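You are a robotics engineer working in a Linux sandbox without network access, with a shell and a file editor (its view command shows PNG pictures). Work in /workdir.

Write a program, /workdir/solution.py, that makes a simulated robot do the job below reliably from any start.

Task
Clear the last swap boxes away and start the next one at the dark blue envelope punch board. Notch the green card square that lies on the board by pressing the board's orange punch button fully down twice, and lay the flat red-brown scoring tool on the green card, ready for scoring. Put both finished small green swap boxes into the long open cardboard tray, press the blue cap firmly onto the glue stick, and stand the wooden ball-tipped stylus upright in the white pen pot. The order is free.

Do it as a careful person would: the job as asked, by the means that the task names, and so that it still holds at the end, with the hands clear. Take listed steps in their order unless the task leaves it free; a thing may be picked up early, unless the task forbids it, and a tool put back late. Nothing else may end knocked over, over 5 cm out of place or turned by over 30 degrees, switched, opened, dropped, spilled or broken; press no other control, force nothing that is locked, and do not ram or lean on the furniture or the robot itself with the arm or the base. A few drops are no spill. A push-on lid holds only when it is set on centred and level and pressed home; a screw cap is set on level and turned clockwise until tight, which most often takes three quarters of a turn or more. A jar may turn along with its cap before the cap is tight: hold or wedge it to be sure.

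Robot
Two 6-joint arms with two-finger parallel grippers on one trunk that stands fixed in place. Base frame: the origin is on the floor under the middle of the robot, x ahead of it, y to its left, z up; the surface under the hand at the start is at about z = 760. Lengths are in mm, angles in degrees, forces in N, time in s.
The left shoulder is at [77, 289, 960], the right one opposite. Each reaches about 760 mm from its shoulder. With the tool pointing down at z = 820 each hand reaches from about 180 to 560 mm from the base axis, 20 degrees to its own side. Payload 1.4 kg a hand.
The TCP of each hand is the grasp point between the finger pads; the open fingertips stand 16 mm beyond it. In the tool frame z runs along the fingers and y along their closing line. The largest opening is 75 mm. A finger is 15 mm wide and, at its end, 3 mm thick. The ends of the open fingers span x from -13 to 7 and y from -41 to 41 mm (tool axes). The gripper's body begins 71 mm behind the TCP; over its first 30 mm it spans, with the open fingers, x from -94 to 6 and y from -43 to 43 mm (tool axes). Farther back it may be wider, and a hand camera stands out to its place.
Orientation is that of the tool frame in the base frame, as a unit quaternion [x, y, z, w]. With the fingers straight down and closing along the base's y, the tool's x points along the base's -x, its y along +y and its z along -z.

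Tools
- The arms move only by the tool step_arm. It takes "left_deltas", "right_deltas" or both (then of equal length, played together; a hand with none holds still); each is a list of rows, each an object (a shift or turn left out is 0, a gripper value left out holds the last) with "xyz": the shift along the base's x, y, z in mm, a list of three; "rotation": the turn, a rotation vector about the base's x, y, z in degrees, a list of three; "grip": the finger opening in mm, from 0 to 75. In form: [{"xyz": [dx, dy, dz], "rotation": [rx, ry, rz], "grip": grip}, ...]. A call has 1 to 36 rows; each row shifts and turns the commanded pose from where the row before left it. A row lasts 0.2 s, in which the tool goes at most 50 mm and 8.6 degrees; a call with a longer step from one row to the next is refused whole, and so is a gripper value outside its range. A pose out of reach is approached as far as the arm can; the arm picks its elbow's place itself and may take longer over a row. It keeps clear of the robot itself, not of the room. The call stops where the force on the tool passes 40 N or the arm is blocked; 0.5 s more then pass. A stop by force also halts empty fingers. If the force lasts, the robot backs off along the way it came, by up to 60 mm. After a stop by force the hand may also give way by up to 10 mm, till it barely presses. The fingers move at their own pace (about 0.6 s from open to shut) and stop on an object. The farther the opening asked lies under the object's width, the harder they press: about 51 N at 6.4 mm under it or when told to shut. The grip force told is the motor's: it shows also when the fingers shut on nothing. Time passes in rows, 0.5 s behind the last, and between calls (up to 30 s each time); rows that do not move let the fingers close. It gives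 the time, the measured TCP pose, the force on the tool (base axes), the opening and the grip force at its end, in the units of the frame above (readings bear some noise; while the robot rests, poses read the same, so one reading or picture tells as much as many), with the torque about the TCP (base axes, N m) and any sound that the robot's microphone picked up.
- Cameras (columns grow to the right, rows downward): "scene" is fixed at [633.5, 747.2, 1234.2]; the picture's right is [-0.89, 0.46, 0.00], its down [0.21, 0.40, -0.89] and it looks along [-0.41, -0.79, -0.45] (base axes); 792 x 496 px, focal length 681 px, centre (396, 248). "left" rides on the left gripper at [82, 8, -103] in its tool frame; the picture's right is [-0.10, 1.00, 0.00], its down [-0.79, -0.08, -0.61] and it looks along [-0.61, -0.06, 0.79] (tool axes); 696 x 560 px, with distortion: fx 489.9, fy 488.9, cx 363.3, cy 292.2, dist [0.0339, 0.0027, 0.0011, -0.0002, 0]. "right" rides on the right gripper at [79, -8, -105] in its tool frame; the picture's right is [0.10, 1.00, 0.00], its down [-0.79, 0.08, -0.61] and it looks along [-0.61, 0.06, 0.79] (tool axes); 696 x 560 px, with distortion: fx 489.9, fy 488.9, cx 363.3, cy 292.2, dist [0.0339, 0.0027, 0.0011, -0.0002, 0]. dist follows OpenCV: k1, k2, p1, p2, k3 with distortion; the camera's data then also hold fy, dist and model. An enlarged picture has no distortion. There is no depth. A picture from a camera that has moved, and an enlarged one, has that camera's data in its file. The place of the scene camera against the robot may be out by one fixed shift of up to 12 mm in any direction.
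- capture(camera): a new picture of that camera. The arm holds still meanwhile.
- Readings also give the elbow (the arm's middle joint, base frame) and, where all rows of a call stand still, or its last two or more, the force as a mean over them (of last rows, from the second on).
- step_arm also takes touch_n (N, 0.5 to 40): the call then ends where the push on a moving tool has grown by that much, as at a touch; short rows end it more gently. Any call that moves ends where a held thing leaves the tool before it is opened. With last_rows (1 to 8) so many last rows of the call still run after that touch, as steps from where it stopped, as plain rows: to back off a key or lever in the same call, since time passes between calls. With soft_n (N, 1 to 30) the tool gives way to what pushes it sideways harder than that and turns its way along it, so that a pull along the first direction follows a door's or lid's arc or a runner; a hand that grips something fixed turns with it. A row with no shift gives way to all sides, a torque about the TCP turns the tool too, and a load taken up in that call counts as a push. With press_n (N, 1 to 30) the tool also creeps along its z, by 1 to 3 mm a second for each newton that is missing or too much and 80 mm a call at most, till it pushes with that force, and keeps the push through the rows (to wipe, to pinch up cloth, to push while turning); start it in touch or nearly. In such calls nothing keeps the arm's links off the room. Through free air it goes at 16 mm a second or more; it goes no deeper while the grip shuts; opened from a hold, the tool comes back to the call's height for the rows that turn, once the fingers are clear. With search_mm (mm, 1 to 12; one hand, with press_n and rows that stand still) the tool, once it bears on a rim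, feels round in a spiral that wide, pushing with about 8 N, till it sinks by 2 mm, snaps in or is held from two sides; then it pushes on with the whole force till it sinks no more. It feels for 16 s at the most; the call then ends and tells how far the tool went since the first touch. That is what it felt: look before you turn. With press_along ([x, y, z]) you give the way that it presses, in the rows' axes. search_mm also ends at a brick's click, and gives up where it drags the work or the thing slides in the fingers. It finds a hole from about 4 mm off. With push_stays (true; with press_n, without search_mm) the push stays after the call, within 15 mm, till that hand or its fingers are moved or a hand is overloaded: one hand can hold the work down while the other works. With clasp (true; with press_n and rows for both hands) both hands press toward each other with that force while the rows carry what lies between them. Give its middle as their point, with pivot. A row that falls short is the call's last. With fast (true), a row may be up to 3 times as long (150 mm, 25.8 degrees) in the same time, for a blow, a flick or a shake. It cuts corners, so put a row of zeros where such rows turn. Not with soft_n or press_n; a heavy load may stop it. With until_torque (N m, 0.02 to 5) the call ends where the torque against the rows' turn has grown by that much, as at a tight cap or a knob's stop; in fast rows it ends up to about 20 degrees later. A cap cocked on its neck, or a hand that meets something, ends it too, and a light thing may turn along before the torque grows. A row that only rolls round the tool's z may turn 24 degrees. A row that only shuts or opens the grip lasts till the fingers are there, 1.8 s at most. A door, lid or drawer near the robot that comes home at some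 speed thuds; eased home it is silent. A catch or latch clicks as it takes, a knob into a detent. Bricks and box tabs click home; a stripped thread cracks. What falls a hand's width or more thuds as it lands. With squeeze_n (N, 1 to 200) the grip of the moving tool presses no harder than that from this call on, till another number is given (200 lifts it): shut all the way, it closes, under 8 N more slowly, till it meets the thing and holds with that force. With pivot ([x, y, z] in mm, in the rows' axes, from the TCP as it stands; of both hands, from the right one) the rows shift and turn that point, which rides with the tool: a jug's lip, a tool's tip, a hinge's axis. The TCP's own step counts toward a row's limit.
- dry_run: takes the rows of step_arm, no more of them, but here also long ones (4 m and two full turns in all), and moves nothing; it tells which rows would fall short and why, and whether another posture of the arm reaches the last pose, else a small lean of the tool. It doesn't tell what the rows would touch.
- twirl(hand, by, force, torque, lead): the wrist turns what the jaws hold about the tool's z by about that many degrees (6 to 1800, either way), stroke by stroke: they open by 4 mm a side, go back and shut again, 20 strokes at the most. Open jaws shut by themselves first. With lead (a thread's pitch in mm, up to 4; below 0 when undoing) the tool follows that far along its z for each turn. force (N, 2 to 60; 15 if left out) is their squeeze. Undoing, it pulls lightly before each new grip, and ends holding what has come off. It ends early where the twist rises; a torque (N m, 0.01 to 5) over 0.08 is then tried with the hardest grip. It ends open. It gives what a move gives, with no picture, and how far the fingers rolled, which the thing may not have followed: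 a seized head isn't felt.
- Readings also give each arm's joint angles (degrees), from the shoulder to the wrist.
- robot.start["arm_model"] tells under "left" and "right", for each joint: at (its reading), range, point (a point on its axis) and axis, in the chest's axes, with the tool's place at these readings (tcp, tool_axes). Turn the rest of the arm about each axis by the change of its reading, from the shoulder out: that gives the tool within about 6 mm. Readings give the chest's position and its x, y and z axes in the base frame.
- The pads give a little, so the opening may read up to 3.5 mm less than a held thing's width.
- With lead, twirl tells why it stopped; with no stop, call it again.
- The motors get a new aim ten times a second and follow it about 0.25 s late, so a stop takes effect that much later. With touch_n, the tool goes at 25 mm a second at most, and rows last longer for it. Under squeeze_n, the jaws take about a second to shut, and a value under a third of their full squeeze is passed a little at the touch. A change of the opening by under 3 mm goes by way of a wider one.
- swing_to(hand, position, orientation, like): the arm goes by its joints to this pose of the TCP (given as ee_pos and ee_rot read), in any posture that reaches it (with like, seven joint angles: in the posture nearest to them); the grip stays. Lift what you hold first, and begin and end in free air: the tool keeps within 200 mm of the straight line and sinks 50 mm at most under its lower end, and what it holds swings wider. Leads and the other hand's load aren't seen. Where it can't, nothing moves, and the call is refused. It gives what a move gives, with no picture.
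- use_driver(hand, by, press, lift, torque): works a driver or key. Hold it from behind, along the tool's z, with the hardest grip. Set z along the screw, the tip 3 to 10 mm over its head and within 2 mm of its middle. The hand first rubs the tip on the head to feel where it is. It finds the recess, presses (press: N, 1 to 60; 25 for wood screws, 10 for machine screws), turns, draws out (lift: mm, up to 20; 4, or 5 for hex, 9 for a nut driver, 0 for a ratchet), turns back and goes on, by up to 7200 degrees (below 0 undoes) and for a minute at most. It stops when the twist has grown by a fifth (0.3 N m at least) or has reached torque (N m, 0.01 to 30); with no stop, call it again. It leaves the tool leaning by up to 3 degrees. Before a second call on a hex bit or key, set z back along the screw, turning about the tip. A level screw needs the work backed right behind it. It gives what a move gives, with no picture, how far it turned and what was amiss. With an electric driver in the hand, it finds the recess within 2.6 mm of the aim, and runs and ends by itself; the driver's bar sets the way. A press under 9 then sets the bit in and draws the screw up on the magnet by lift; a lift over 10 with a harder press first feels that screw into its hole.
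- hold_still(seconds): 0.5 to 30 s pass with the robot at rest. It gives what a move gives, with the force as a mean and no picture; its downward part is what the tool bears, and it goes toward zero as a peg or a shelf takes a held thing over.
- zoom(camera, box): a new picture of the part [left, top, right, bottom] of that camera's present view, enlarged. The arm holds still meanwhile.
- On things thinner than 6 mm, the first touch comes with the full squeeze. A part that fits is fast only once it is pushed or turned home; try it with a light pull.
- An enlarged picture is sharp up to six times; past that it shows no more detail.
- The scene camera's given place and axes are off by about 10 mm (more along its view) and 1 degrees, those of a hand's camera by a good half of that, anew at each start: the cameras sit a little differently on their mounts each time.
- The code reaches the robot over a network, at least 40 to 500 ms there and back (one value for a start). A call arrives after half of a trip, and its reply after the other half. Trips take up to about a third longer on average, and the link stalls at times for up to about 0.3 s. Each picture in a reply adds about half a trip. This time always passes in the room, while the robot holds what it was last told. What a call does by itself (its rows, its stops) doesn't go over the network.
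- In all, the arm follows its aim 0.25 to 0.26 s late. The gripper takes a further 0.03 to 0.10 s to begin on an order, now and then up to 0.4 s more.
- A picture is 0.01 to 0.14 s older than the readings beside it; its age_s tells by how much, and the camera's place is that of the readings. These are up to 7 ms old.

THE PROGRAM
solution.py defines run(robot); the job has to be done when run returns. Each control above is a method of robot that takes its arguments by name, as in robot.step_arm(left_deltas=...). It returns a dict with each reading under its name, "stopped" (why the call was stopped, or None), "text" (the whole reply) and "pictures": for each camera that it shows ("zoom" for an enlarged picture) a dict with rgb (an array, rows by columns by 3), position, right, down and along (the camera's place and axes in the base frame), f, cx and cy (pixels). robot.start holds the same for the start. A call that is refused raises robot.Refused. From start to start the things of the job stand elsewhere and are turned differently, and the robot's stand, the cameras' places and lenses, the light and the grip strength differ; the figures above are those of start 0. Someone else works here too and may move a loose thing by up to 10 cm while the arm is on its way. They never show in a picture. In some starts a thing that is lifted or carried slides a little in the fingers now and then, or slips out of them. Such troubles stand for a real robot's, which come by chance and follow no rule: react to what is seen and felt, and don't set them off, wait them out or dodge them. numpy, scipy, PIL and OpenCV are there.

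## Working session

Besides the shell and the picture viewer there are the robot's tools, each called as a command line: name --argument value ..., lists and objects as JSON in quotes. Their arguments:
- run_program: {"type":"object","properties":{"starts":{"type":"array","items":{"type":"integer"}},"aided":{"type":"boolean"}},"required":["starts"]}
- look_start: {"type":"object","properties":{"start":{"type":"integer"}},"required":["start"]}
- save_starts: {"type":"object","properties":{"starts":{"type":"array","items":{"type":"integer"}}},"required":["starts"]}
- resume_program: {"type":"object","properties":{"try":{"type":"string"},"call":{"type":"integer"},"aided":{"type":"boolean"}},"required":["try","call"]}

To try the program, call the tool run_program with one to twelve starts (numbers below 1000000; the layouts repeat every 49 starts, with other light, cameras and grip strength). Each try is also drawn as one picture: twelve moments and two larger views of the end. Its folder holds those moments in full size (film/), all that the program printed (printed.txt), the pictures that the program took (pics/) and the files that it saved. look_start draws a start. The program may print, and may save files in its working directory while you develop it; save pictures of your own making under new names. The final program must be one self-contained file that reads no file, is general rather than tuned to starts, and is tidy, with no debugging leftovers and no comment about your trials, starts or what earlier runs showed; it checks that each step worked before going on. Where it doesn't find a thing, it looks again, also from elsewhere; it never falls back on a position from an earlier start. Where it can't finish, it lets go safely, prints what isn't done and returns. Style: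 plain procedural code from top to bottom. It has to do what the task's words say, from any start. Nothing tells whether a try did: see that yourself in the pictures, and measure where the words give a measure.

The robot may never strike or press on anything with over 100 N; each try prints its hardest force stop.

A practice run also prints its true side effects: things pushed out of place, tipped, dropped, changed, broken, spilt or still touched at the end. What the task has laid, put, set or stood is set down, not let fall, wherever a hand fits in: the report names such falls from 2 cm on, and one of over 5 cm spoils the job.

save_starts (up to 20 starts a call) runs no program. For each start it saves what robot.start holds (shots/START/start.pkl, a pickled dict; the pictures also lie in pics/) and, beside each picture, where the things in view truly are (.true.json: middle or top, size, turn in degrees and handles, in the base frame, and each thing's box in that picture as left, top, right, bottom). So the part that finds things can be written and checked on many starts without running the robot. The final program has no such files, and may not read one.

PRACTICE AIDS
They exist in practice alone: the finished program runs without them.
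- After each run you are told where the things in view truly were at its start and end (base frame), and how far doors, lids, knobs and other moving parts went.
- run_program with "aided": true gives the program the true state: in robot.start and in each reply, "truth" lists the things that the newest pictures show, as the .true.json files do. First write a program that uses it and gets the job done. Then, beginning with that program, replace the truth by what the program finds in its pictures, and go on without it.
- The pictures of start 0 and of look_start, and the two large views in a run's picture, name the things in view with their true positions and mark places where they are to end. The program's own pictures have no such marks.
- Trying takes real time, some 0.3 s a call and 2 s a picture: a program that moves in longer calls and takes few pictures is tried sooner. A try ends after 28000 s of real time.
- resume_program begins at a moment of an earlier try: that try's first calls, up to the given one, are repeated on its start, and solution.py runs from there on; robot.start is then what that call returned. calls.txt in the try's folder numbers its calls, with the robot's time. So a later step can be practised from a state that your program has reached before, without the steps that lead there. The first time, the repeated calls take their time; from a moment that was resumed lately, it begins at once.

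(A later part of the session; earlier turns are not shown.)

```bash
cd /workdir; sed -n 520,1010p solution.py
```

```text
def snap(job, arm):
    return make_view(job.robot.capture(camera=arm.hand)["pictures"][arm.hand], arm, job.now)


def enlarged(job, arm, target, size):
    """An enlarged picture from the hand, of so many mm to either side of a target."""
    place, axes = hand_pose(job, arm)
    half = int(arm.lens[0, 0] * size / np.linalg.norm(target - place - axes @ arm.eye))
    middle = hand_pixels(SimpleNamespace(arm=arm, lens=arm.lens), (target - place) @ axes, arm.mount)
    middle = np.clip(middle, half, arm.size - half).astype(int)
    picture = job.robot.zoom(camera=arm.hand, box=[*(middle - half).tolist(), *(middle + half).tolist()])["pictures"]["zoom"]
    return make_view(picture, arm, job.now)


def sample(image, pixels):
    return cv2.remap(image.astype(np.float32), pixels.astype(np.float32), None, cv2.INTER_LINEAR, borderMode=cv2.BORDER_REPLICATE)


def project(view, points):
    seen = (points - view.place) @ (view.axes @ view.lens.T)
    return seen[..., :2] / np.maximum(seen[..., 2:], 1e-3)


def on_level(view, pixels, z):
    """Where the rays through these pixels meet the level z."""
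    rays = np.concatenate([pixels, np.ones_like(pixels[..., :1])], -1) @ np.linalg.inv(view.lens).T @ view.axes.T
    return view.place + rays * (z - view.place[2]) / np.minimum(rays[..., 2:], -1e-3)


def blobs(mask, least=30):
    """The outlines of a mask's patches."""
    found = cv2.findContours(mask.astype(np.uint8), cv2.RETR_EXTERNAL, cv2.CHAIN_APPROX_NONE)[0]
    return [outline[:, 0] for outline in found if cv2.contourArea(outline) >= least]


def in_the_clear(view, pixels, margin=3):
    clear = cv2.erode(view.free, np.ones((2 * margin + 1,) * 2, np.uint8))
    return clear[pixels[:, 1], pixels[:, 0]] > 0


# ---------------------------------------------------------------- calibration

def card_outline(view):
    """The outline of the largest green patch that might be the card, or None."""
    best, most = None, 4500.0
    for outline in blobs((view.red < -0.4) & (view.blue < 0.12) & (view.free > 0), 400):
        flat = on_level(view, outline * 1.0, CARD_TOP)
        area = cv2.contourArea(flat[:, :2].astype(np.float32))
        if most < area < 17000 and np.linalg.norm(flat.mean(0)[:2]) < 700:
            best, most = outline, area
    return best


def card_sighting(view):
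    """The green card's middle and yaw by this view, and for each side the pixels of the ends of its visible part; or None."""
    best = card_outline(view)
    if best is None:
        return None
    outward = np.roll(best, -4, 0) - np.roll(best, 4, 0)
    outward = outward[:, ::-1] * [-1, 1] / np.maximum(1, np.linalg.norm(outward, axis=1))[:, None]
    rgb = sample(view.rgb, best[:, None] + outward[:, None] * np.linspace(-5, 5, 41)[:, None])
    green = rgb[..., 1] - rgb[..., 0]
    inside, outside = green[:, :6].mean(1), green[:, -6:].mean(1)
    share = ((green - outside[:, None]) / np.maximum(inside - outside, 1)[:, None]).clip(0, 1).mean(1)
    edge = best + outward * (10.25 * share[:, None] - 5.125)
    flat = on_level(view, edge, CARD_TOP)
    run = np.roll(flat, -4, 0) - np.roll(flat, 4, 0)
    plain = (rgb[:, -6:, 2].mean(1) > 0.9 * rgb[:, -6:, 1].mean(1)) & in_the_clear(view, best, 5)
    plain &= np.roll(plain, 4) & np.roll(plain, -4)
    if plain.sum() < 100:
        return None
    yaw = bearing(heading(4 * bearing(run[plain])).sum(0)) / 4
    normals, ends = heading(yaw + np.arange(0, 360, 90)), []
    for normal in normals:
        out = flat @ normal
        side = edge[plain & (out > out.max() - 9) & (np.abs(run @ normal) < 0.3 * np.linalg.norm(run, axis=1))]
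        if len(side) < 12:
            return None
        along, middle = cv2.fitLine(side.astype(np.float32), cv2.DIST_HUBER, 0.5, 0.01, 0.001).reshape(2, 2)
        ends.append(middle + np.outer(np.percentile((side - middle) @ along, [8, 92]), along))
    outs = (on_level(view, np.array(ends), CARD_TOP).mean(1) * normals).sum(1)
    if np.abs(np.log((outs[:2] + outs[2:]) / CARD_SIDE)).max() > 0.25:
        return None
    return SimpleNamespace(view=view, ends=ends, middle=outs @ normals / 2 + CARD_TOP * UP, yaw=yaw)


def card_sightings(views):
    """The sightings of the card in these views, placed by the latest calibration."""
    for view in views:
        locate_view(view)
    return list(filter(None, map(card_sighting, views)))


SPREAD = np.array([0.001, 0.4, 0.5, 3.0, 3.0, 3.5, 3.5, 3.5, 3.5, 0.35, 0.35, 0.35, 4.0, 1.0, 3.0, 0.15, 0.2, 0.3])
SIDE_SPREAD = 0.3
SHIFT_SIGMA, SHAPE_SIGMA = 0.5, 0.2


def set_errors(arm, x):
    """Joint offsets, camera mount and foot pose; the foot takes up the wrist's offsets, as the TCP reads about true."""
    side = np.sign(arm.points[0][1])
    arm.offsets, arm.mount = x[:6], x[6:12]
    arm.foot = x[12:] + [3.7 * x[3], 0, -4.0, 0.22 * side, -0.8, -0.3 * side * x[4]]


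def calibrate(sightings):
    """Fit the arms' joint offsets, camera mounts and feet to each arm's sightings of the card; gives the views that agree."""
    arms, every = [seen[0].view.arm for seen in sightings], sum(sightings, [])
    spread = np.r_[np.tile(SPREAD, len(arms)), 30, 30, 20, SIDE_SPREAD]
    yaw = bearing(heading(4 * np.array([one.yaw for one in every])).sum(0)) / 4
    guess = np.r_[np.median([one.middle for one in every], 0)[:2], yaw, CARD_SIDE]

    def misses(x):
        """Give the arms these errors; tells how far the card's edges then miss a square."""
        card_x, card_y, yaw, side = guess + (x * spread)[-4:]
        out = []
        for arm, own, seen in zip(arms, (x * spread)[:-4].reshape(len(arms), -1), sightings):
            set_errors(arm, own)
            places, axes = corrected(arm, *map(np.array, zip(*[(one.view.q, one.view.slack, *one.view.read) for one in seen])))
            for one, place, rot in zip(seen, places + axes @ own[6:9], axes @ turn(own[9:12])):
                flat = on_level(SimpleNamespace(lens=one.view.lens, place=place, axes=rot), np.array(one.ends), CARD_TOP)
                normals = heading(yaw + 90 * (np.arange(4) + np.round((one.yaw - yaw) / 90)))
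                miss = apply(flat - [card_x, card_y, 0], normals) - side / 2
                shift = (miss[:2] - miss[2:]).mean(1) / 2
                out += [shift / SHIFT_SIGMA, (miss - np.r_[shift, -shift][:, None]).ravel() / SHAPE_SIGMA]
        return np.concatenate(out)

    x = np.zeros(len(spread))
    for scale in (30.0, 2.0):
        x = least_squares(lambda x: np.r_[np.arcsinh(misses(x) / scale) * scale, x], x, max_nfev=25).x
    misfits = np.sqrt((misses(x).reshape(len(every), -1) ** 2).mean(1))
    return [one.view for one, misfit in zip(every, misfits) if misfit < max(2.5, 3 * np.median(misfits))]


GAZE = (0.0, 16.0)


def stations(job, arm, target, distances, gaze=GAZE):
    """Free hand poses whose camera has a target at these distances, so many degrees beside and above its picture's middle."""
    yaw, tilt, distance = combinations(np.arange(-100, 101, 20.0), np.arange(-30, 41, 10.0), distances)
    axes = attitude(bearing(target - arm.points[0]) + yaw, tilt)
    ray = arm.eye_axes @ turn([gaze[1], gaze[0], 0])[:, 2]
    places = target - apply(axes, arm.eye + np.outer(distance, ray))
    q, spare = joint_room(arm, places, axes)
    behind = np.array([max(target[0] - 70, STAND[0] + 20), 0, target[2]])
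    over_stand = np.cross(places + axes @ arm.eye - behind, STAND + 12 - behind)[:, 1] < 0
    good = (spare > 5) & (clearance(job, arm, places, axes, 75) > 22) & (np.abs(q[:, 4] - 90) < 45) & over_stand
    if not good.any():
        raise Trouble("the hand has no room to look")
    return [values[good] for values in (places, axes, q, yaw, tilt, distance)]


def card_stations(job, arm, card, been, count):
    """Hand poses that see the card, with joint angles as unlike each other's and those that have been as can be."""
    places, axes, q = stations(job, arm, card, np.arange(240, 400, 35.0), (0.0, 9.0))[:3]
    chosen = []
    for _ in range(count):
        chosen.append(np.argmax(np.linalg.norm(q[:, None] - np.array(been), axis=2).min(1)))
        been.append(q[chosen[-1]])
    return [(places[i], axes[i]) for i in sorted(chosen, key=lambda i: q[i, 5])]


# ---------------------------------------------------------------- finding things in pictures


def ramp(values, low, high):
    return np.clip((values - low) / (high - low), 0, 1)


TONES = {
    "light": lambda view: 3 * view.light,
    "green": lambda view: ramp(view.red, -0.2, -0.6),
    "blue": lambda view: ramp(view.blue, 0.18, 0.38) * ramp(view.red, 0.25, 0.1),
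    "orange": lambda view: ramp(view.blue, -0.5, -0.9) * ramp(view.red, 0.15, 0.3),
    "rust": lambda view: ramp(view.red, 0.34, 0.54) * ramp(np.abs(view.blue + 0.42), 0.38, 0.22),
    "wood": lambda view: ramp(view.red - view.blue, 0.3, 0.5) * ramp(view.red - view.blue, 1.15, 0.95) * ramp(view.red, 0.55, 0.45),
    "grey": lambda view: ramp(np.abs(view.red) + np.abs(view.blue), 0.6, 0.35),
    "white": lambda view: ramp(np.abs(view.red) + np.abs(view.blue), 0.55, 0.2) * ramp(view.light, 4.3, 4.7),
    "gaudy": lambda view: ((view.blue < np.where(view.light > 5.3, -0.4, -0.75)) | (view.blue > 0.28)
                           | (np.abs(view.red - 0.55) < 0.28) & (view.blue > -0.1)),
}
PATCH, EDGE, LINE = range(3)
NEAR_HALF = slice(5, 16)
CAP_SEAT = 60.0


def outline(points):
    """Probes x, y, z and inward heading round an anticlockwise outline."""
    return np.column_stack([points, bearing(np.roll(points, -1, 0) - np.roll(points, 1, 0)) + 90])


def rings(radius, *heights, count=20):
    return np.vstack([outline(circle(radius, z, count)) for z in heights])


def frames(length, width, step, *heights):
    return np.vstack([outline(rectangle(length, width, z, step)) for z in heights])


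def spindle(along, half_widths, z):
    """Probes round a shape that is symmetric about its long axis."""
    x = np.r_[np.arange(along[0], along[-1], 5.0), along[-1]]
    side = np.column_stack([x, -np.interp(x, along, half_widths), z + 0 * x])
    return outline(np.vstack([side, side[::-1] * [1, -1, 1]]))


def spots(x, y, z, inward=0.0):
    return np.column_stack(combinations(x, y, z, inward))


def shape(period, level, least, *traits):
    """A thing's looks: the turn after which it looks the same, its foot's height if that is fixed, the least score, its traits.

    A trait is a tone, whether that fills a PATCH, ends at an EDGE or changes along a LINE, and probes for where.
    """
    radius = max(np.hypot(*probes[:, :2].T).max() for _, _, probes in traits)
    return SimpleNamespace(period=period, level=level, least=least, traits=traits, radius=radius, notch=np.degrees(5 / radius))


SHAPES = {
    "card": shape(90, CARD_TOP, 0.38,
                  ("green", PATCH, spots([-35, 0, 35], [-35, 0, 35], 0)),
                  ("green", EDGE, frames(CARD_SIDE, CARD_SIDE, 12, 0))),
    "button": shape(0, CARD_TOP, 0.38,
                    ("orange", PATCH, rings(8, 24, count=8)),
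                    ("orange", EDGE, np.vstack([rings(13.5, 24), rings(22.5, 10)]))),
    "tray": shape(180, TABLE, 0.45,
                  ("wood", PATCH, frames(180, 110, 60, 4)),
                  ("light", LINE, np.vstack([frames(200, 130, 14, 28), frames(194, 124, 14, 28)]))),
    "pot": shape(0, TABLE, 0.22,
                 ("white", EDGE, rings(41, 96, count=32)),
                 ("white", EDGE, rings(41, 2, count=32))),
    "stick": shape(0, None, 0.46,
                   ("blue", EDGE, rings(12, 0)[NEAR_HALF]),
                   ("blue", EDGE, rings(12, 52)[NEAR_HALF]),
                   ("grey", PATCH, rings(12, 28, count=8))),
    "cap": shape(0, None, 0.45,
                 ("blue", PATCH, rings(8, 4, 28, count=8)),
                 ("blue", EDGE, rings(12.7, 0, 28))),
    "box": shape(180, None, 0.4,
                 ("green", PATCH, spots([-22, -15, 15, 22], [-12, 0, 12], 19)),
                 ("green", EDGE, frames(54, 36, 6, 0, 19)),
                 ("white", EDGE, rings(11, 19))),
    "tool": shape(360, None, 0.6,
                  ("rust", PATCH, spots(np.arange(-50, 41, 10), 0, 5)),
                  ("rust", EDGE, spindle([-56, -48, 0, 30, 56], [4, 7.5, 9, 6.5, 1], 3))),
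    "stylus": shape(360, None, 0.57,
                    ("wood", PATCH, spots([15, 24, 33], 0, 4.5)),
                    ("grey", PATCH, spots([-1, 2, 5], [-2, 2], 4.5)),
                    ("grey", PATCH, spots([42, 46, 50], [-1, 0, 1], 4.5)),
                    ("wood", PATCH, spots([-48, -36, -24, -12], 0, 4.5)),
                    ("light", EDGE, spots(-4, [-2, 0, 2], 4.5, 180.0)),
                    ("light", EDGE, spots(8, [-2, 0, 2], 4.5)),
                    *[("light", EDGE, spots(along, -side * half, 4.5, side * 90.0)) for side in (-1, 1)
                      for along, half in ((np.arange(-51, -6, 4), 3.7), (np.arange(11, 36, 4), 4.0))]),
}


def level_grid(reach, step):
    """Points at that step, out to a reach in x and y."""
    counts = (np.broadcast_to(reach, 2) / step).round()
    return step * np.stack(np.meshgrid(*[np.arange(-n, n + 1) for n in counts], 0, indexing="ij"), -1)[:, :, 0]


def chart(views, tone, form, grid, step):
    """A tone as the views show it on a level grid; for edges and lines, its slope as a complex number."""
    total, weight = np.zeros(grid.shape[:2], np.complex64), np.zeros(grid.shape[:2], np.float32)
    for view in views:
        shown = np.nonzero(sample(view.free, project(view, grid[::8, ::8])))
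        if len(shown[0]) == 0:
            continue
        part = tuple(slice(max(0, 8 * cells.min() - 10), 8 * cells.max() + 11) for cells in shown)
        pixels = project(view, grid[part]).astype(np.float32)
        free, values = sample(view.free, pixels), sample(TONES[tone](view), pixels)
        if form != PATCH:
            blur = 0.9 + 0.6 * step
            rise_x, rise_y = np.gradient(5 * blur * cv2.GaussianBlur(values, (0, 0), blur / step), step)
            values = ((rise_x + 1j * rise_y) / np.sqrt(1 + rise_x ** 2 + rise_y ** 2)) ** form
            free = ramp(cv2.GaussianBlur(free, (0, 0), blur / step), 0.9, 1)
        free *= (400 ** 2 / sum((grid[part][..., k] - view.place[k]) ** 2 for k in range(3)).astype(np.float32)) ** 2.5
        total[part] += values * free
        weight[part] += free
    return (total if form != PATCH else total.real) / np.maximum(weight, 0.1)


def best_match(views, look, middle, reach, yaws, step, taken=()):
    """The place within reach of a middle, and the yaw, at which a shape fits the views best; its score is the traits' harmonic mean."""
    rim = int(look.radius / step) + 3
    grid = middle + level_grid(np.add(reach, rim * step), step)
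    allowed = np.pad(np.ones(np.subtract(grid.shape[:2], 2 * rim), bool), rim)
    for place in taken:
        allowed &= np.linalg.norm((grid - place)[..., :2], axis=-1) > 25
    needs = {(tone, form, z) for tone, form, probes in look.traits for z in probes[:, 2]}
    charts = {(tone, form, z): chart(views, tone, form, grid + z * UP, step) for tone, form, z in needs}
    best = SimpleNamespace(place=middle, yaw=0.0, score=0.1)
    for yaw in yaws:
        cells, misfit = np.flatnonzero(allowed), 0.0
        for tone, form, probes in look.traits:
            shifts = (probes[:, :3] @ turn(yaw * UP).T / step).round().astype(int) @ [grid.shape[1], 1, 0]
            spins = np.exp(-1j * form * np.radians(probes[:, 3] + yaw)).tolist()
            fit = sum(charts[tone, form, z].take(cells + shift) * spin for shift, z, spin in zip(shifts, probes[:, 2], spins))
            misfit = misfit + len(probes) / np.maximum(fit.real, 0.001) / len(look.traits)
            cells, misfit = cells[misfit < 1 / best.score], misfit[misfit < 1 / best.score]
        if len(cells):
            best = SimpleNamespace(place=grid.reshape(-1, 3)[cells[misfit.argmin()]], yaw=yaw, score=1 / misfit.min())
    return best


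def ground(job, views, thing, radius):
    """The height of what a thing stands on: the board, the tray's floor, a pale mat or the table."""
    if {"card", "button"} <= job.things.keys() and on_the_board(job, thing):
        return TABLE + 8
    ring = thing.place + circle(min(radius, 30) + 10, 0)[None]
    wood, white = (chart(views, tone, PATCH, ring, 1).mean() for tone in ("wood", "white"))
    return TABLE + 4 * (white > wood or "tray" in job.things and in_tray(job, thing))


def on_the_board(job, thing):
    button = job.things["button"].place
    axes = turn(bearing(button - job.things["card"].place) * UP)
    return (np.abs((thing.place - button) @ axes + [62, 0, 0])[:2] < [88, 132]).all()


def in_tray(job, thing):
    tray = job.things["tray"]
    return (np.abs((thing.place - tray.place) @ turn(tray.yaw * UP))[:2] < [90, 60]).all()


def on_the_stick(job, views):
    """The cap, if it shows on top of the stick."""
    cap = best_match(views, SHAPES["cap"], job.things["stick"].place + CAP_SEAT * UP, 6, [0.0], 1.0)
    return cap if cap.score > 0.3 else None


def in_the_pot(job, views):
    """The pot, if a steep view of most of its mouth shows a streak of the stylus's wood in it."""
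    pot, grid = job.things["pot"], level_grid(38, 1.0)
    mouth, inside = pot.place + 98 * UP, np.linalg.norm(grid, axis=-1) < 35
    for view in views:
        pixels, distance = project(view, mouth + grid), np.linalg.norm(view.place - mouth)
        shown = inside & (cv2.blur(sample(view.free, pixels), (5, 5)) > 0.99)
        if distance < min(450, 1.55 * (view.place - mouth)[2]) and shown.sum() > 0.7 * inside.sum():
            warmth = cv2.blur(sample(view.red - view.blue, pixels), (5, 5))[shown]
            if np.percentile(warmth, 98.5) - np.median(warmth) > 0.38:
                return pot
    return None


LOOKALIKES = {"first box": "second box", "second box": "first box", "cap": "stick"}


def find(job, views, name, middle=(430, 0), reach=(290, 660)):
    """The best match for a thing within reach of a middle and away from what looks like it, or None."""
    look, known = SHAPES[kind_of(name)], job.things
    if name == "cap" and "stick" in known and (cap := on_the_stick(job, views)):
        return cap
    if name == "button" and "card" in known:
        middle, reach = known["card"].place, 110
    taken = [known[LOOKALIKES[name]].place] if LOOKALIKES.get(name) in known else []
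    yaws = np.arange(0, look.period or 1, look.notch)
    thing = best_match(views, look, np.r_[middle[:2], look.level or TABLE + 3], reach, yaws, 2.0, taken)
    least = look.least * (0.75 if np.linalg.norm(thing.place[:2] - middle[:2]) < 10 else 1)
    if thing.score > 0.7 * least:
        thing.place[2] = look.level or ground(job, views, thing, look.radius)
        thing = best_match(views, look, thing.place, 5, thing.yaw + look.notch * np.linspace(-1, 1, 11 if look.period else 1), 0.5)
    if thing.score > least:
        return SimpleNamespace(place=thing.place, yaw=thing.yaw if look.period else 0.0, score=thing.score)
    return in_the_pot(job, views) if name == "stylus" and "pot" in known else None


GAUDY_WITHIN = {"card": 220, "tray": 130, "box": 60, "cap": 50, "stick": 70}


def find_clutter(job, views):
    """Posts where a broad and brightly coloured top shows, such as a punch's lever, that is none of the job's things."""
    grid = level_grid((264, 600), 4.0) + [414, 0, TABLE + 52]
    solid = chart(views, "gaudy", PATCH, grid, 4) > 0.4
    for name, thing in job.things.items():
        solid &= np.linalg.norm((grid - thing.place)[..., :2], axis=-1) > GAUDY_WITHIN.get(kind_of(name), -1)
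    solid = solid.astype(np.uint8)
    for step, size in ((cv2.MORPH_OPEN, 2), (cv2.MORPH_CLOSE, 5), (cv2.MORPH_DILATE, 3)):
        solid = cv2.morphologyEx(solid, step, np.ones((size, size)))
    patches = [outline for outline in blobs(solid, 0) if cv2.contourArea(outline) > 70]
    solid = cv2.drawContours(0 * solid, patches, -1, 1, cv2.FILLED)
    return [(x, y, 12.0, TABLE + 64) for x, y, _ in grid[::3, ::3][solid[::3, ::3] > 0]]


# ---------------------------------------------------------------- looking round

NAMES = ("card", "button", "tray", "pot", "stick", "cap", "first box", "second box", "tool", "stylus")
SURVEY = ((185, 0), (230, 55), (370, 35), (510, 25), (490, -5), (370, -15))


def look_at(job, arm, target, distance, twist=0.0):
    """A picture of a target from above, from about that distance and turned by about that twist."""
    take_turn(job, arm)
    gaze = job.held.gaze if arm.load.size else GAZE
    places, axes, _, yaw, tilt, far = stations(job, arm, target, distance + np.arange(-90, 31, 30), gaze)
    best = np.argmin(np.abs(yaw - twist) + np.abs(tilt + 5) + 0.3 * np.abs(far - distance))
    swing(job, arm, places[best], axes[best], rest=1, **({} if arm.load.size else {"grip": 75}))
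    return snap(job, arm)


def take_stock(job, views):
    """Note where the views show each thing to be."""
    job.things = {}
    for name in NAMES:
        thing = None if job.held and job.held.name == name else find(job, views, name)
        if thing:
            job.things[name] = thing
    job.clutter = find_clutter(job, views)


def look_round(job, twist=0.0):
    """Pictures from each hand in turn of the table on its side."""
    for arm in sorted(job.arms.values(), key=lambda arm: arm is not job.busy):
        for radius, inward in SURVEY:
            target = arm.points[0] * [1, 1, 0] + radius * heading(-np.sign(arm.points[0][1]) * inward) + TABLE * UP
            yield look_at(job, arm, target, 390, twist)


def survey(job, twist=0.0):
    """Find all things anew; if the stylus lies nowhere, look into the pot as well."""
    take_stock(job, list(look_round(job, twist)))
    pot = job.things.get("pot")
    if pot and "stylus" not in job.things and not job.held:
        if in_the_pot(job, [look_at(job, nearest_arm(job, pot), pot.place + 98 * UP, 280, twist)]):
            job.things["stylus"] = pot


def locate(job, *names):
    """Make sure that the places of these things are known; gives the first."""
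    for twist in (0.0, 40.0, -40.0):
        if not all(name in job.things for name in names):
            survey(job, twist)
    for name in names:
        if name not in job.things:
            raise Trouble(f"the {name} cannot be found")
    return job.things[names[0]]


def alike(one, other):
    return np.linalg.norm(one.place - other.place) < 15 and abs(wrap(one.yaw - other.yaw)) < 10


def sighted(job, view, name):
    """Whether a view shows a thing about where it was; wherever near there it shows, that place is noted."""
    old, period = job.things[name], SHAPES[kind_of(name)].period
    close, wide = (find(job, [view], name, old.place, reach) for reach in (6, 130))
    thing = wide if wide and not (close and close.score > 0.85 * wide.score) else close
    if thing:
        thing.yaw = old.yaw + (period and wrap(thing.yaw - old.yaw, period))
        job.things[name] = thing
    return bool(thing) and alike(old, thing)


def look_for(job, arm, name):
    """Look at a thing from above till a view bears out its last place, and round the table if none does."""
    for twist in (0.0, 50.0, -50.0):
        thing = locate(job, name)
        middle = thing.place + (70 * UP if thing is job.things.get("pot") else BULKS[kind_of(name)][0][0] * UP / 2)
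        if name == "tray":
            twist = wrap(twist / 2 + thing.yaw + 90 - bearing(thing.place - arm.points[0]), 180)
        if sighted(job, look_at(job, arm, middle, 320 + SHAPES[kind_of(name)].radius, twist), name):
            break
    else:
        del job.things[name]
    return locate(job, name)


def still_there(job, arm, name):
    """Whether a thing is about where it was; if so, the hand ends as it stood."""
    old, pose, opening = job.things[name], hand_pose(job, arm), job.now[arm.hand + "_opening"]
    if sighted(job, snap(job, arm), name):
        return True
    if not alike(old, look_for(job, arm, name)):
        return False
    swing(job, take_turn(job, arm), *pose, grip=opening, rest=1)
    return True


# ---------------------------------------------------------------- ways to take things and to set them down

ROUND = np.arange(0, 360, 10.0)
AHEAD = np.array([1.0, 0.0, 0.0])
SPARE = 16.0


def tips_at(along, yaw, tilt, roll, aside, width, gap, depth, liking=0.0):
```

```bash
cd /workdir; sed -n 1010,1540p solution.py
```

```text
def tips_at(along, yaw, tilt, roll, aside, width, gap, depth, liking=0.0):
    """Grips with the fingertips a gap above a thing's foot, and the pads, at that depth beyond the TCP, over its axis."""
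    axes = attitude(yaw, tilt, roll)
    pads = apply(axes, np.array([-2.0, 0.0, depth])) * [1, 1, 0]
    place = np.outer(along, AHEAD) - pads + np.outer(gap + 0.7 + np.abs(axes[:, 2]) @ [8.6, 10.0, 16.0], UP)
    ways = make_ways(place, yaw, tilt, roll, aside, width + SPARE + 2 * np.abs(aside), liking)
    return ways[ways[:, OPENING] <= 75]


def width_in(grips):
    """How wide the thing is between the fingers."""
    return grips[..., OPENING] - SPARE - 2 * np.abs(grips[..., ASIDE])


def box_grips():
    """Across either side, also askew, since the box turns square to the fingers as they shut."""
    side, skew, tilt, aside = combinations(ROUND[::9], [-30, -20, -10, 0, 10, 20, 30], np.arange(0, 49, 4.0), [-8, 0, 8])
    width = (np.where(side % 180, 54, 36) + 18 * np.abs(heading(skew)[:, 1])) / heading(skew)[:, 0]
    return tips_at(0 * side, side + skew, tilt, 0, aside, width, 5, 9, -0.25 * np.abs(skew))


def cap_grips():
    return tips_at(*combinations(0, ROUND, np.arange(0, 49, 3.0)), 0, 0, 25.5, 9, 7)


def low_enough(grips):
    """Leave out grips on a thin thing whose higher fingertip would pass over it."""
    rise = (grips[:, OPENING] - SPARE) * np.abs(heading(grips[:, ROLL])[:, 1])
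    return grips[(grips[:, ASIDE] * grips[:, ROLL] >= 0) | (rise <= 3)]


def stylus_grips():
    along, yaw, tilt, *rest = combinations([-34, 0, 28], [0, 180], np.arange(-18, 19, 6.0), *[[-14, -7, 0, 7, 14]] * 2)
    return low_enough(tips_at(along, yaw, tilt, *rest, 7, 0, 11, -3.0 * (along > 0) - 0.15 * np.maximum(tilt, 0)))


def tool_grips():
    along, *rest = combinations([-28, -5, 15], [0, 180], np.arange(-20, 21, 5.0), [-5, 0, 5], [-20, -10, 0, 10, 20])
    return low_enough(tips_at(along, *rest, 18, 0, 13, -0.15 * np.abs(along + 5)))


def laid(grips, spots, yaws):
    """For each grip, the ways to set the thing down as it lay, at any of the spots and turned by any of the yaws."""
    spot, yaw = combinations(np.arange(len(spots)), yaws)
    grips = grips[:, None]
    places = np.array(spots)[spot] + apply(turn(np.outer(yaw, UP)), grips[..., :3])
    return make_ways(places, (grips[..., YAW] + yaw) % 360, grips[..., TILT], 0, 0, width_in(grips) + SPARE, 0)


def box_drops(job, name, grips):
    """Into either half of the tray, or into the half that the other box has left free."""
    tray, other = job.things["tray"], job.things.get("second box" if name == "first box" else "first box")
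    sides = [-np.sign((other.place - tray.place) @ heading(tray.yaw))] if other and in_tray(job, other) else [-1, 1]
    return laid(grips, [(45 * side, 0, 4) for side in sides], ROUND)


def cap_drops(job, name, grips):
    return laid(grips, [CAP_SEAT * UP], ROUND)


def stylus_drops(job, name, grips):
    """With the free end on the pot's floor and the held end leaning a little away from the hand, close to the far rim."""
    end = np.where(grips[:, :1] > 15, -1, 1)
    foot = apply(np.swapaxes(attitude(*grips[:, YAW:ASIDE].T), 1, 2), 54 * end * AHEAD + 4.5 * UP - grips[:, :3]) * [1, 0, 1]
    yaw, lean, top = combinations(np.arange(5, 360, 15.0), [12.0, 14.0], [27.0, 30.0])
    forwards = end * np.cos(np.radians(grips[:, YAW, None]))
    tilt = grips[:, TILT, None] - (90 - lean) * forwards
    spot = 4 * UP + ((1.7 * lean - top) * forwards)[..., None] * heading(yaw)
    return make_ways(spot - apply(attitude(yaw, tilt), foot.round()[:, None]), yaw, tilt, 0, 0, 19, 0.6 * (top - lean - 15.5))


def toward_ruler(job):
    card = locate(job, "card", "button")
    return bearing(job.things["button"].place - card.place) - card.yaw


def tool_drops(job, name, grips):
    """Onto the card, more or less along the ruler that bears the button."""
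    return laid(grips, [4.5 * UP - 4 * heading(toward_ruler(job))], toward_ruler(job) + np.r_[60:121:10, 240:301:10])


def board_drops(job, name, grips):
    """Onto the board beside the card, where either hand can take the thing anew without touching the card."""
    ruler, ways = toward_ruler(job), []
    for skew in range(-60, 61, 15):
        away = 88 + 22 * abs(heading(skew)[1])
        spots = [away * heading(ruler + side) - 12 * heading(ruler) - 0.7 * UP for side in (-90, 90)]
        ways.append(laid(grips, spots, [ruler + skew, ruler + skew + 180]))
    return np.hstack(ways)


HANDLING = {
    "box": SimpleNamespace(grips=box_grips(), thinnest=30, touch=0, squeeze=20, goal="tray", drops=box_drops, hover=HOVER,
                           load=[(0, 10, 33)], gaze=(0.0, 20.0)),
    "cap": SimpleNamespace(grips=cap_grips(), thinnest=19, touch=0, squeeze=40, goal="stick", drops=cap_drops, hover=45,
                           load=[(0, 14, 19)], gaze=(0.0, 19.0)),
    "stylus": SimpleNamespace(grips=stylus_grips(), thinnest=1.5, touch=9, squeeze=16, goal="pot", drops=stylus_drops, hover=115,
                              load=[(-50, 4, 6), (0, 4, 6), (50, 4, 6)], gaze=(15.0, 16.0)),
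    "tool": SimpleNamespace(grips=tool_grips(), thinnest=10, touch=9, squeeze=30, goal="card", drops=tool_drops, hover=HOVER,
                            load=[(-48, 3, 10), (0, 3, 10), (48, 3, 10)], gaze=(17.0, 15.0)),
}


def tried_here(job, name):
    """The grips that have been tried on a thing where it lies now."""
    return [grip for place, grip in job.tried if np.linalg.norm(place - job.things[name].place) < 25]


def plan_for(job, name, goal, drops, hover, bonus=0.0):
    """The arm and grip that suit best both where a thing lies and a goal; a bonus may favour some of the drops there."""
    plan = SimpleNamespace(name=name, goal=goal, drops=drops, hover=hover, bonus=bonus, score=-np.inf)
    grips = HANDLING[kind_of(name)].grips
    doubts = sum(8 * np.exp(-np.abs(grips - grip).sum(1) / 25) for grip in tried_here(job, name))
    for arm in job.arms.values():
        scores = rate(job, arm, name, grips, HOVER) - doubts
        good = np.argsort(-scores)[:min(400, np.isfinite(scores).sum())]
        if len(good):
            scores = scores[good] + (rate(job, arm, goal, drops(job, name, grips[good]), hover) + bonus).max(1)
            if scores.max() > plan.score:
                plan.score, plan.arm, plan.grip = scores.max(), arm, grips[good[scores.argmax()]]
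    return plan


def best_plan(job, name):
    """Straight to the thing's goal or, if that is awkward, first to a place on the board from which it is easier."""
    how = HANDLING[kind_of(name)]
    plan = plan_for(job, name, how.goal, how.drops, how.hover)
    if plan.score < -3:
        plain = how.grips[~how.grips[:, ROLL:OPENING].any(1)]
        onward = np.vstack([rate(job, arm, "card", board_drops(job, name, plain), HOVER)
                            + rate(job, arm, how.goal, how.drops(job, name, plain), how.hover).max(1, keepdims=True)
                            for arm in job.arms.values()])
        plan = max(plan, plan_for(job, name, "card", board_drops, HOVER, onward.max(0) - 28), key=lambda plan: plan.score)
    return plan


def best_way(job, arm, name, ways, hover, bonus=0.0):
    scores = rate(job, arm, name, ways, hover) + bonus
    if scores.max() == -np.inf:
        raise Trouble("the hand has no room at the " + name)
    return ways[scores.argmax()]


# ---------------------------------------------------------------- taking and setting down

def holds(job, plan):
    return HANDLING[kind_of(plan.name)].thinnest < job.now[plan.arm.hand + "_opening"] < width_in(plan.grip) + 4


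def push_aside(job, name):
    """With the shut fingers, push a thing that no hand has room to take toward a side where there is more."""
    thing, grips, options = job.things[name], HANDLING[kind_of(name)].grips, []
    along = SHAPES[kind_of(name)].radius * np.array([-0.35, 0, 0.35])
    pushes = tips_at(*combinations(along, ROUND, np.arange(-30, 46, 15.0), [-30, -15, 0, 15, 30]), 0, -SPARE, 0, 16)
    for side, arm in product((-90, 90), job.arms.values()):
        ways = pushes - np.r_[(width_in(grips).min() / 2 + 11) * heading(side), np.zeros(6)]
        scores = rate(job, arm, name, ways, HOVER)
        moved = job.things[name] = SimpleNamespace(place=placed(30 * heading(side), thing), yaw=thing.yaw)
        scores += rate(job, arm, name, ways, HOVER) + max(rate(job, one, name, grips, HOVER).max() for one in job.arms.values())
        job.things[name] = thing
        options.append((scores.max(), arm, ways[scores.argmax()], moved))
    score, arm, way, moved = max(options, key=lambda option: option[0])
    if score == -np.inf:
        job.clutter = [(x, y, max(radius - 5, 2), top) for x, y, radius, top in job.clutter]
        raise Trouble("no hand has room for the " + name)
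    place, axes = stance(thing, way)
    swing(job, take_turn(job, arm), place + HOVER * UP, axes, grip=0, rest=1)
    line(job, arm, place + 24 * UP, axes, rest=1)
    sink(job, arm, place)
    line(job, arm, *stance(moved, way), pace=6)
    job.things[name] = moved
    lift(job, arm, 50)
    look_for(job, arm, name)


def pick(job, name):
    """Take hold of a thing; gives the plan for it."""
    how = HANDLING[kind_of(name)]
    for _ in range(4):
        locate(job, name, how.goal, "card", "button")
        plan = best_plan(job, name)
        if plan.score == -np.inf:
            push_aside(job, name)
            continue
        arm = take_turn(job, plan.arm)
        place, axes = stance(job.things[name], plan.grip)
        swing(job, arm, perch(place, axes, HOVER), axes, grip=plan.grip[OPENING], rest=1)
        if still_there(job, arm, name):
            break
    else:
        raise Trouble(f"the {name} does not stay in its place")
    job.tried.append((job.things[name].place, plan.grip))
    place, axes = stance(job.things[name], plan.grip)
    line(job, arm, place + 28 * UP, axes, rest=1)
    left = sink(job, arm, place, how.touch)
    if left > min(3 + 2 * len(tried_here(job, name)), 9):
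        raise Trouble(f"the fingers met something on their way down to the {name}")
    if how.touch:
        bear(job, arm, -3 * UP, rows=2)
    if how.touch and plan.grip[ROLL]:
        set_grip(job, arm, width_in(plan.grip) + 6)
        sink(job, arm, place - 2 * UP, how.touch, step=3.0)
        bear(job, arm, -3 * UP, rows=2)
    set_grip(job, arm, 0, squeeze_n=how.squeeze)
    if plan.grip[ASIDE] or plan.grip[LIKING] < -4:
        set_grip(job, arm, job.now[arm.hand + "_opening"] + 8)
        set_grip(job, arm, 0)
    if not holds(job, plan):
        raise Trouble("the fingers missed the " + name)
    plan.origin, plan.pose, plan.gaze, job.held = job.things.pop(name), hand_pose(job, arm), how.gaze, plan
    place, axes = plan.pose
    plan.foot = (plan.origin.place - place) @ axes * [1, 0, 1]
    yaw, tilt = plan.grip[YAW], np.degrees(np.arctan2(-axes[2, 0], -axes[2, 2]))
    tipped_up = 3.5 if plan.goal == "pot" and plan.grip[ROLL] else 0.0
    plan.grip = make_ways(-attitude(yaw, tilt) @ plan.foot, yaw, tilt + tipped_up, 0, 0, width_in(plan.grip) + SPARE, 0)
    arm.load = np.array([(*(placed(x * AHEAD + z * UP, plan.origin) - place) @ axes * [1, 0, 1], radius) for x, z, radius in how.load])
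    return plan


def bring(job, plan):
    """Lift the held thing, look whether its goal is still there and carry it over that; gives the hand's pose to set it down."""
    lift(job, plan.arm, HOVER)
    old, goal = locate(job, plan.goal), look_for(job, plan.arm, plan.goal)
    if plan.goal == "tray" and alike(old, goal):
        goal = job.things["tray"] = old
    drops = plan.drops(job, plan.name, plan.grip[None])[0]
    place, axes = stance(goal, best_way(job, plan.arm, plan.goal, drops, plan.hover, plan.bonus))
    swing(job, take_turn(job, plan.arm), place + plan.hover * UP, axes, rest=1)
    if not holds(job, plan):
        raise Trouble(f"the {plan.name} has slipped out")
    return place, axes


def release(job, plan):
    """Open the fingers, note where the thing has been left, and draw the hand back."""
    arm = plan.arm
    place, axes = hand_pose(job, arm)
    set_grip(job, arm, min(75, job.now[arm.hand + "_opening"] + 12))
    job.held, arm.load = None, EMPTY
    yaw = bearing(axes @ plan.pose[1].T @ heading(plan.origin.yaw))
    job.things[plan.name] = job.things["pot"] if plan.goal == "pot" else SimpleNamespace(place=place + axes @ plan.foot, yaw=yaw)
    lift(job, arm, 50, pace=12)


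def set_down(job, plan, place, axes):
    line(job, plan.arm, place + 14 * UP, axes, rest=1)
    left = sink(job, plan.arm, place, 6 if plan.goal == "pot" else 1)
    if left > 14 and plan.goal:
        raise Trouble(f"the {plan.name} met something on its way down")
    bear(job, plan.arm, -0.5 * UP, rows=2)
    release(job, plan)
    look_for(job, nearest_arm(job, job.things[plan.name]) if plan.goal == "pot" else plan.arm, plan.name)


def move_thing(job, name):
    plan = pick(job, name)
    set_down(job, plan, *bring(job, plan))


# ---------------------------------------------------------------- the cap

CAP_RADIUS, NECK_RADIUS = 12.6, 10.3


def watch_from_the_side(job, holder, target):
    """Bring the other hand to where its camera sees a target across the holder's line of sight."""
    arm = other_arm(job, holder)
    places, axes, _, _, _, far = stations(job, arm, target, np.arange(230, 420, 30.0))
    sights = (target - places - axes @ arm.eye) / far[:, None]
    across = np.abs(sights @ hand_pose(job, holder)[1][:, 1])
    best = np.argmax(across - 0.001 * far)
    swing(job, arm, places[best], axes[best], rest=1, grip=75)


FINE = 0.1


def slopes(view, image, middle, heights):
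    """How an image changes from side to side on an upright plane through a middle: a row for each height."""
    sideways = np.arange(-220, 221)[:, None] * FINE * heading(bearing(middle - view.place) + 90)
    strip = sample(image, project(view, middle + sideways + heights[:, None, None] * UP))
    return np.gradient(cv2.GaussianBlur(strip, (0, 0), 1.5), axis=1)


def paired(left, right, radius):
    """For each row and each place of a cylinder's axis, how well both its edges show."""
    half, edges = round(radius / FINE), [cv2.GaussianBlur(side, (0, 0), 5) for side in (left, right)]
    return np.pad(edges[0][:, :-2 * half] * edges[1][:, 2 * half:], ((0, 0), (half, half)))


def between_edges(left, right, radius):
    """How far beside the strip's middle a cylinder's axis lies; each edge is placed by itself."""
    axis, half = paired(left, right, radius).sum(0).argmax(), round(radius / FINE)
    near = [np.clip(axis + shift + np.arange(-9, 10), 0, left.shape[1] - 1) for shift in (-half, half)]
    return FINE * (np.mean([cells[side.sum(0)[cells].argmax()] for side, cells in zip((left, right), near)]) - left.shape[1] // 2)


def beside_cap(view, middle):
    """By its blue outline just over the rim."""
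    rise = slopes(view, view.blue, middle, np.arange(-13, 14, 0.2))
    fit = paired(rise.clip(0), -rise.clip(None, 0), CAP_RADIUS)
    shown = fit[:, fit.sum(0).argmax()]
    rise = rise[np.argmax(shown > 0.4 * shown.max()):][:22]
    return between_edges(rise.clip(0), -rise.clip(None, 0), CAP_RADIUS)


def beside_neck(view, middle):
    rise = np.linalg.norm(slopes(view, np.log(view.rgb + 10.0), middle, np.arange(63, 73, 0.2)), axis=2)
    return between_edges(rise, rise, NECK_RADIUS)


def upright_axis(views, middle, beside):
    """Where an upright thing near that middle stands, from how far beside it that shows in two pictures."""
    for _ in range(2):
        across = [heading(bearing(middle - view.place) + 90) for view in views]
        middle = middle + np.linalg.solve([*across, UP], [beside(view, middle) for view in views] + [0])
    return middle


def cap_offset(job, plan):
    """How far the stick's neck stands beside the held cap, from an enlarged picture of each hand."""
    place, axes = hand_pose(job, plan.arm)
    cap, stick = place + axes @ plan.foot, job.things["stick"]
    views = [enlarged(job, arm, (cap + stick.place + 72 * UP) / 2, 30.0) for arm in job.arms.values()]
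    cap = upright_axis(views, cap, beside_cap)
    stick.place = upright_axis(views, stick.place, beside_neck)
    return (stick.place - cap) * [1, 1, 0]


def goes_over_neck(job, arm, seat):
    """Lower the cap; whether it gets past the neck's rim. Where it lands on the rim, the hand strays outward instead."""
    sink(job, arm, seat + 24 * UP)
    return sink(job, arm, seat + 12 * UP, step=3.0, stray=3.0) < 1.5


def set_cap_on(job, plan, seat, axes):
    """Lower the held cap over the stick's neck, aiming anew where it lands on the rim."""
    arm, stick = plan.arm, job.things["stick"]
    watch_from_the_side(job, arm, stick.place + 80 * UP)
    if not sighted(job, snap(job, other_arm(job, arm)), "stick"):
        raise Trouble("the glue stick is no longer under the cap")
    job.things["stick"] = stick
    for short in (0.5, 1.1, 0.5, 0.0) * 3:
        line(job, arm, seat + 36 * UP, axes, pace=10, rest=1)
        offset = cap_offset(job, plan)
        seat[:2] = (hand_pose(job, arm)[0] + offset - short * heading(bearing(seat - arm.points[0])))[:2]
        if np.linalg.norm(offset) < 5 and goes_over_neck(job, arm, seat):
            plan.pose = seat, axes
            sink(job, arm, seat + UP)
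            return
        line(job, arm, seat + 46 * UP, axes, pace=12)
    raise Trouble("the cap does not go over the stick's neck")


def fit_cap(job, name):
    """Set the cap on the stick, unless it sits there loosely, and press it till it snaps home."""
    plan, job.heard = pick(job, name), ""
    if plan.origin.place[2] < TABLE + CAP_SEAT / 2:
        pose = bring(job, plan)
        if plan.goal != "stick":
            return set_down(job, plan, *pose)
        set_cap_on(job, plan, *pose)
    arm, seat = plan.arm, plan.pose[0]
    for force in (4, 8, 12, 15, 18, 21, 24, 27, 30):
        if "snap" in job.heard:
            break
        press(job, arm, 0.5 * (seat - hand_pose(job, arm)[0]) * [1, 1, 0] - force * UP, rest=2)
    if "snap" not in job.heard and not -6 < hand_pose(job, arm)[0][2] - seat[2] < 2:
        raise Trouble("the cap does not snap home")
    job.capped = True
    bear(job, arm, -UP)
    release(job, plan)
    locate(job, "stick").place[:2] = job.things[name].place[:2]
    look_for(job, arm, name)


# ---------------------------------------------------------------- the button

def press_button(job, name):
    """Press the button once, harder each time till it clicks home, and let it come up again."""
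    ways = tips_at(*combinations(0, ROUND, 21), 0, 0, -SPARE, 24, 16)
    for _ in range(4):
        arm = take_turn(job, nearest_arm(job, locate(job, name)))
        way = best_way(job, arm, name, ways, HOVER)
        place, axes = stance(job.things[name], way)
        swing(job, arm, perch(place, axes, HOVER), axes, grip=0, rest=1, squeeze_n=200)
        if still_there(job, arm, name):
            break
    else:
        raise Trouble("the button does not stay in its place")
    place, axes = stance(job.things[name], way)
    along = attitude(bearing(place - arm.points[0]), 18.0)[:, 2]
    line(job, arm, place + 14 * UP, axes, rest=1)
    sink(job, arm, place, 8)
    job.heard = ""
    for force in (27, 32, 36, 39, 42, 45, 49):
        press(job, arm, force * along, rest=4)
        pressed = "click" in job.heard
        if pressed:
            break
    job.presses += pressed
    bear(job, arm, 0 * along)
    line(job, arm, place + 30 * UP, axes)
    if not pressed:
        raise Trouble("the button did not click")


# ---------------------------------------------------------------- the job

UNEXPLORED = [(400, 0, 1000, TABLE + 100)]
CHORES = {"button": (press_button, "the card is not notched twice"),
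          "first box": (move_thing, "a swap box is not in the tray"),
          "second box": (move_thing, "a swap box is not in the tray"),
          "cap": (fit_cap, "the cap is not on the glue stick"),
          "stylus": (move_thing, "the stylus is not in the pen pot"),
          "tool": (move_thing, "the scoring tool is not on the card")}


def is_done(job, name):
    thing, kind = job.things.get(name), kind_of(name)
    if kind == "button":
        return job.presses >= 2
    goal = job.things.get(HANDLING[kind].goal)
    if not thing or not goal:
        return False
    if kind == "box":
        return in_tray(job, thing)
    return np.linalg.norm((thing.place - goal.place)[:2]) < 20 and (kind != "cap" or job.capped)


def recover(job):
    """After a step has failed: put a held thing back where it last rested, and lift the hand clear."""
    plan = job.held
    arm = plan.arm if plan else job.busy
    place = hand_pose(job, arm)[0]
    if not (plan and holds(job, plan)):
        job.held, arm.load = None, EMPTY
        if place[2] < TABLE + 110:
            lift(job, arm, 50, grip=min(75, job.now[arm.hand + "_opening"] + 10))
        return
    plan.goal = None
    if np.linalg.norm(place - plan.pose[0]) < 14:
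        return release(job, plan)
    if place[2] < TABLE + 160:
        lift(job, arm, min(plan.hover, TABLE + 220 - place[2]))
    swing(job, take_turn(job, arm), plan.pose[0] + HOVER * UP, plan.pose[1])
    set_down(job, plan, *plan.pose)


def let_go(job):
    """Lower a thing that could not be put back till it rests on something, and open the fingers."""
    plan = job.held
    with suppress(Trouble):
        sink(job, plan.arm, np.r_[hand_pose(job, plan.arm)[0][:2], plan.pose[0][2]], step=8.0)
    release(job, plan)


def attempt(job, step, *arguments, **options):
    """Whether a step goes through."""
    try:
        step(job, *arguments, **options)
    except (Trouble, job.robot.Refused) as trouble:
        print(f"{step.__name__.replace('_', ' ')}: {trouble}")
        return False
    return True


def work(job, name):
    """Do one chore, in several tries if need be; give it up if a thing that it needs is nowhere to be found."""
    needs = ["card", "button"] + ([] if name == "button" else [name, HANDLING[kind_of(name)].goal])
    for _ in range(5):
        if is_done(job, name) or not attempt(job, locate, *needs) or is_done(job, name):
            return
        if not attempt(job, CHORES[name][0], name):
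            if not any(attempt(job, recover) for _ in range(3)) and job.held:
                attempt(job, let_go)


def first_view_of_card(job, arm):
    """Have a hand look at green patches, in the first pictures or else round the table, till it sees the whole card."""
    start = job.robot.start
    first = (make_view(picture, job.arms.get(camera), start) for camera, picture in sorted(start["pictures"].items()))
    for hint in chain(first, look_round(job)):
        outline = card_outline(hint)
        if outline is not None and card_sighting(view := look_at(job, arm, on_level(hint, outline * 1.0, CARD_TOP).mean(0), 390)):
            return view
    raise Trouble("the card cannot be found")


def calibrate_arms(job):
    """Have each hand look at the card from many sides, and find from that how far the arms' readings are out."""
    views, been = {hand: [] for hand in HANDS}, {hand: [] for hand in HANDS}
    for again in range(3):
        for hand, arm in job.arms.items():
            if not card_sightings(views[hand]):
                views[hand].append(first_view_of_card(job, arm))
                been[hand].append(joints_now(job, arm))
            seen = card_sightings(views[hand])
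            if len(seen) < 9:
                for pose in card_stations(job, take_turn(job, arm), seen[0].middle, been[hand], 9 - len(seen)):
                    if attempt(job, swing, arm, *pose, rest=1):
                        views[hand].append(snap(job, arm))
        agreeing = calibrate([card_sightings(views[hand]) for hand in HANDS])
        views = {hand: [view for view in agreeing if view.arm.hand == hand] for hand in HANDS}
        if again and len(agreeing) >= 18:
            break
    if min(map(len, views.values())) < 5:
        raise Trouble("the hand cameras see too little of the card")


def run(robot):
    arms = {hand: make_arm(robot.start, hand) for hand in HANDS}
    job = SimpleNamespace(robot=robot, now=robot.start, arms=arms, busy=arms["left"], held=None, things={}, clutter=UNEXPLORED,
                          tried=[], presses=0, capped=False, heard="")
    if any(attempt(job, calibrate_arms) for _ in range(3)):
        attempt(job, survey)
        for _ in range(2):
            for name in CHORES:
                work(job, name)
            if attempt(job, survey) and all(is_done(job, name) for name in CHORES):
                break
    for arm in (job.busy, other_arm(job, job.busy)):
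        attempt(job, park, arm, -15.0)
    for name, (_, lack) in CHORES.items():
        if not is_done(job, name):
            print("Not done:", lack)
```

```bash
cd /workdir; python - <<'E'
import ast,re
src=open('solution.py').read()
tree=ast.parse(src)
names=[]
for n in tree.body:
    if isinstance(n,(ast.FunctionDef,ast.ClassDef)): names.append(n.name)
    elif isinstance(n,ast.Assign):
        for t in n.targets:
            names+=[x.id for x in ast.walk(t) if isinstance(x,ast.Name)]
print([n for n in names if len(re.findall(r'\b'+n+r'\b',src))<2])
print(re.findall(r'open\(|note\(|pickle|truth|/workdir',src))
E
cp solution.py dev/final_c12.py
```

```text
[]
[]
```

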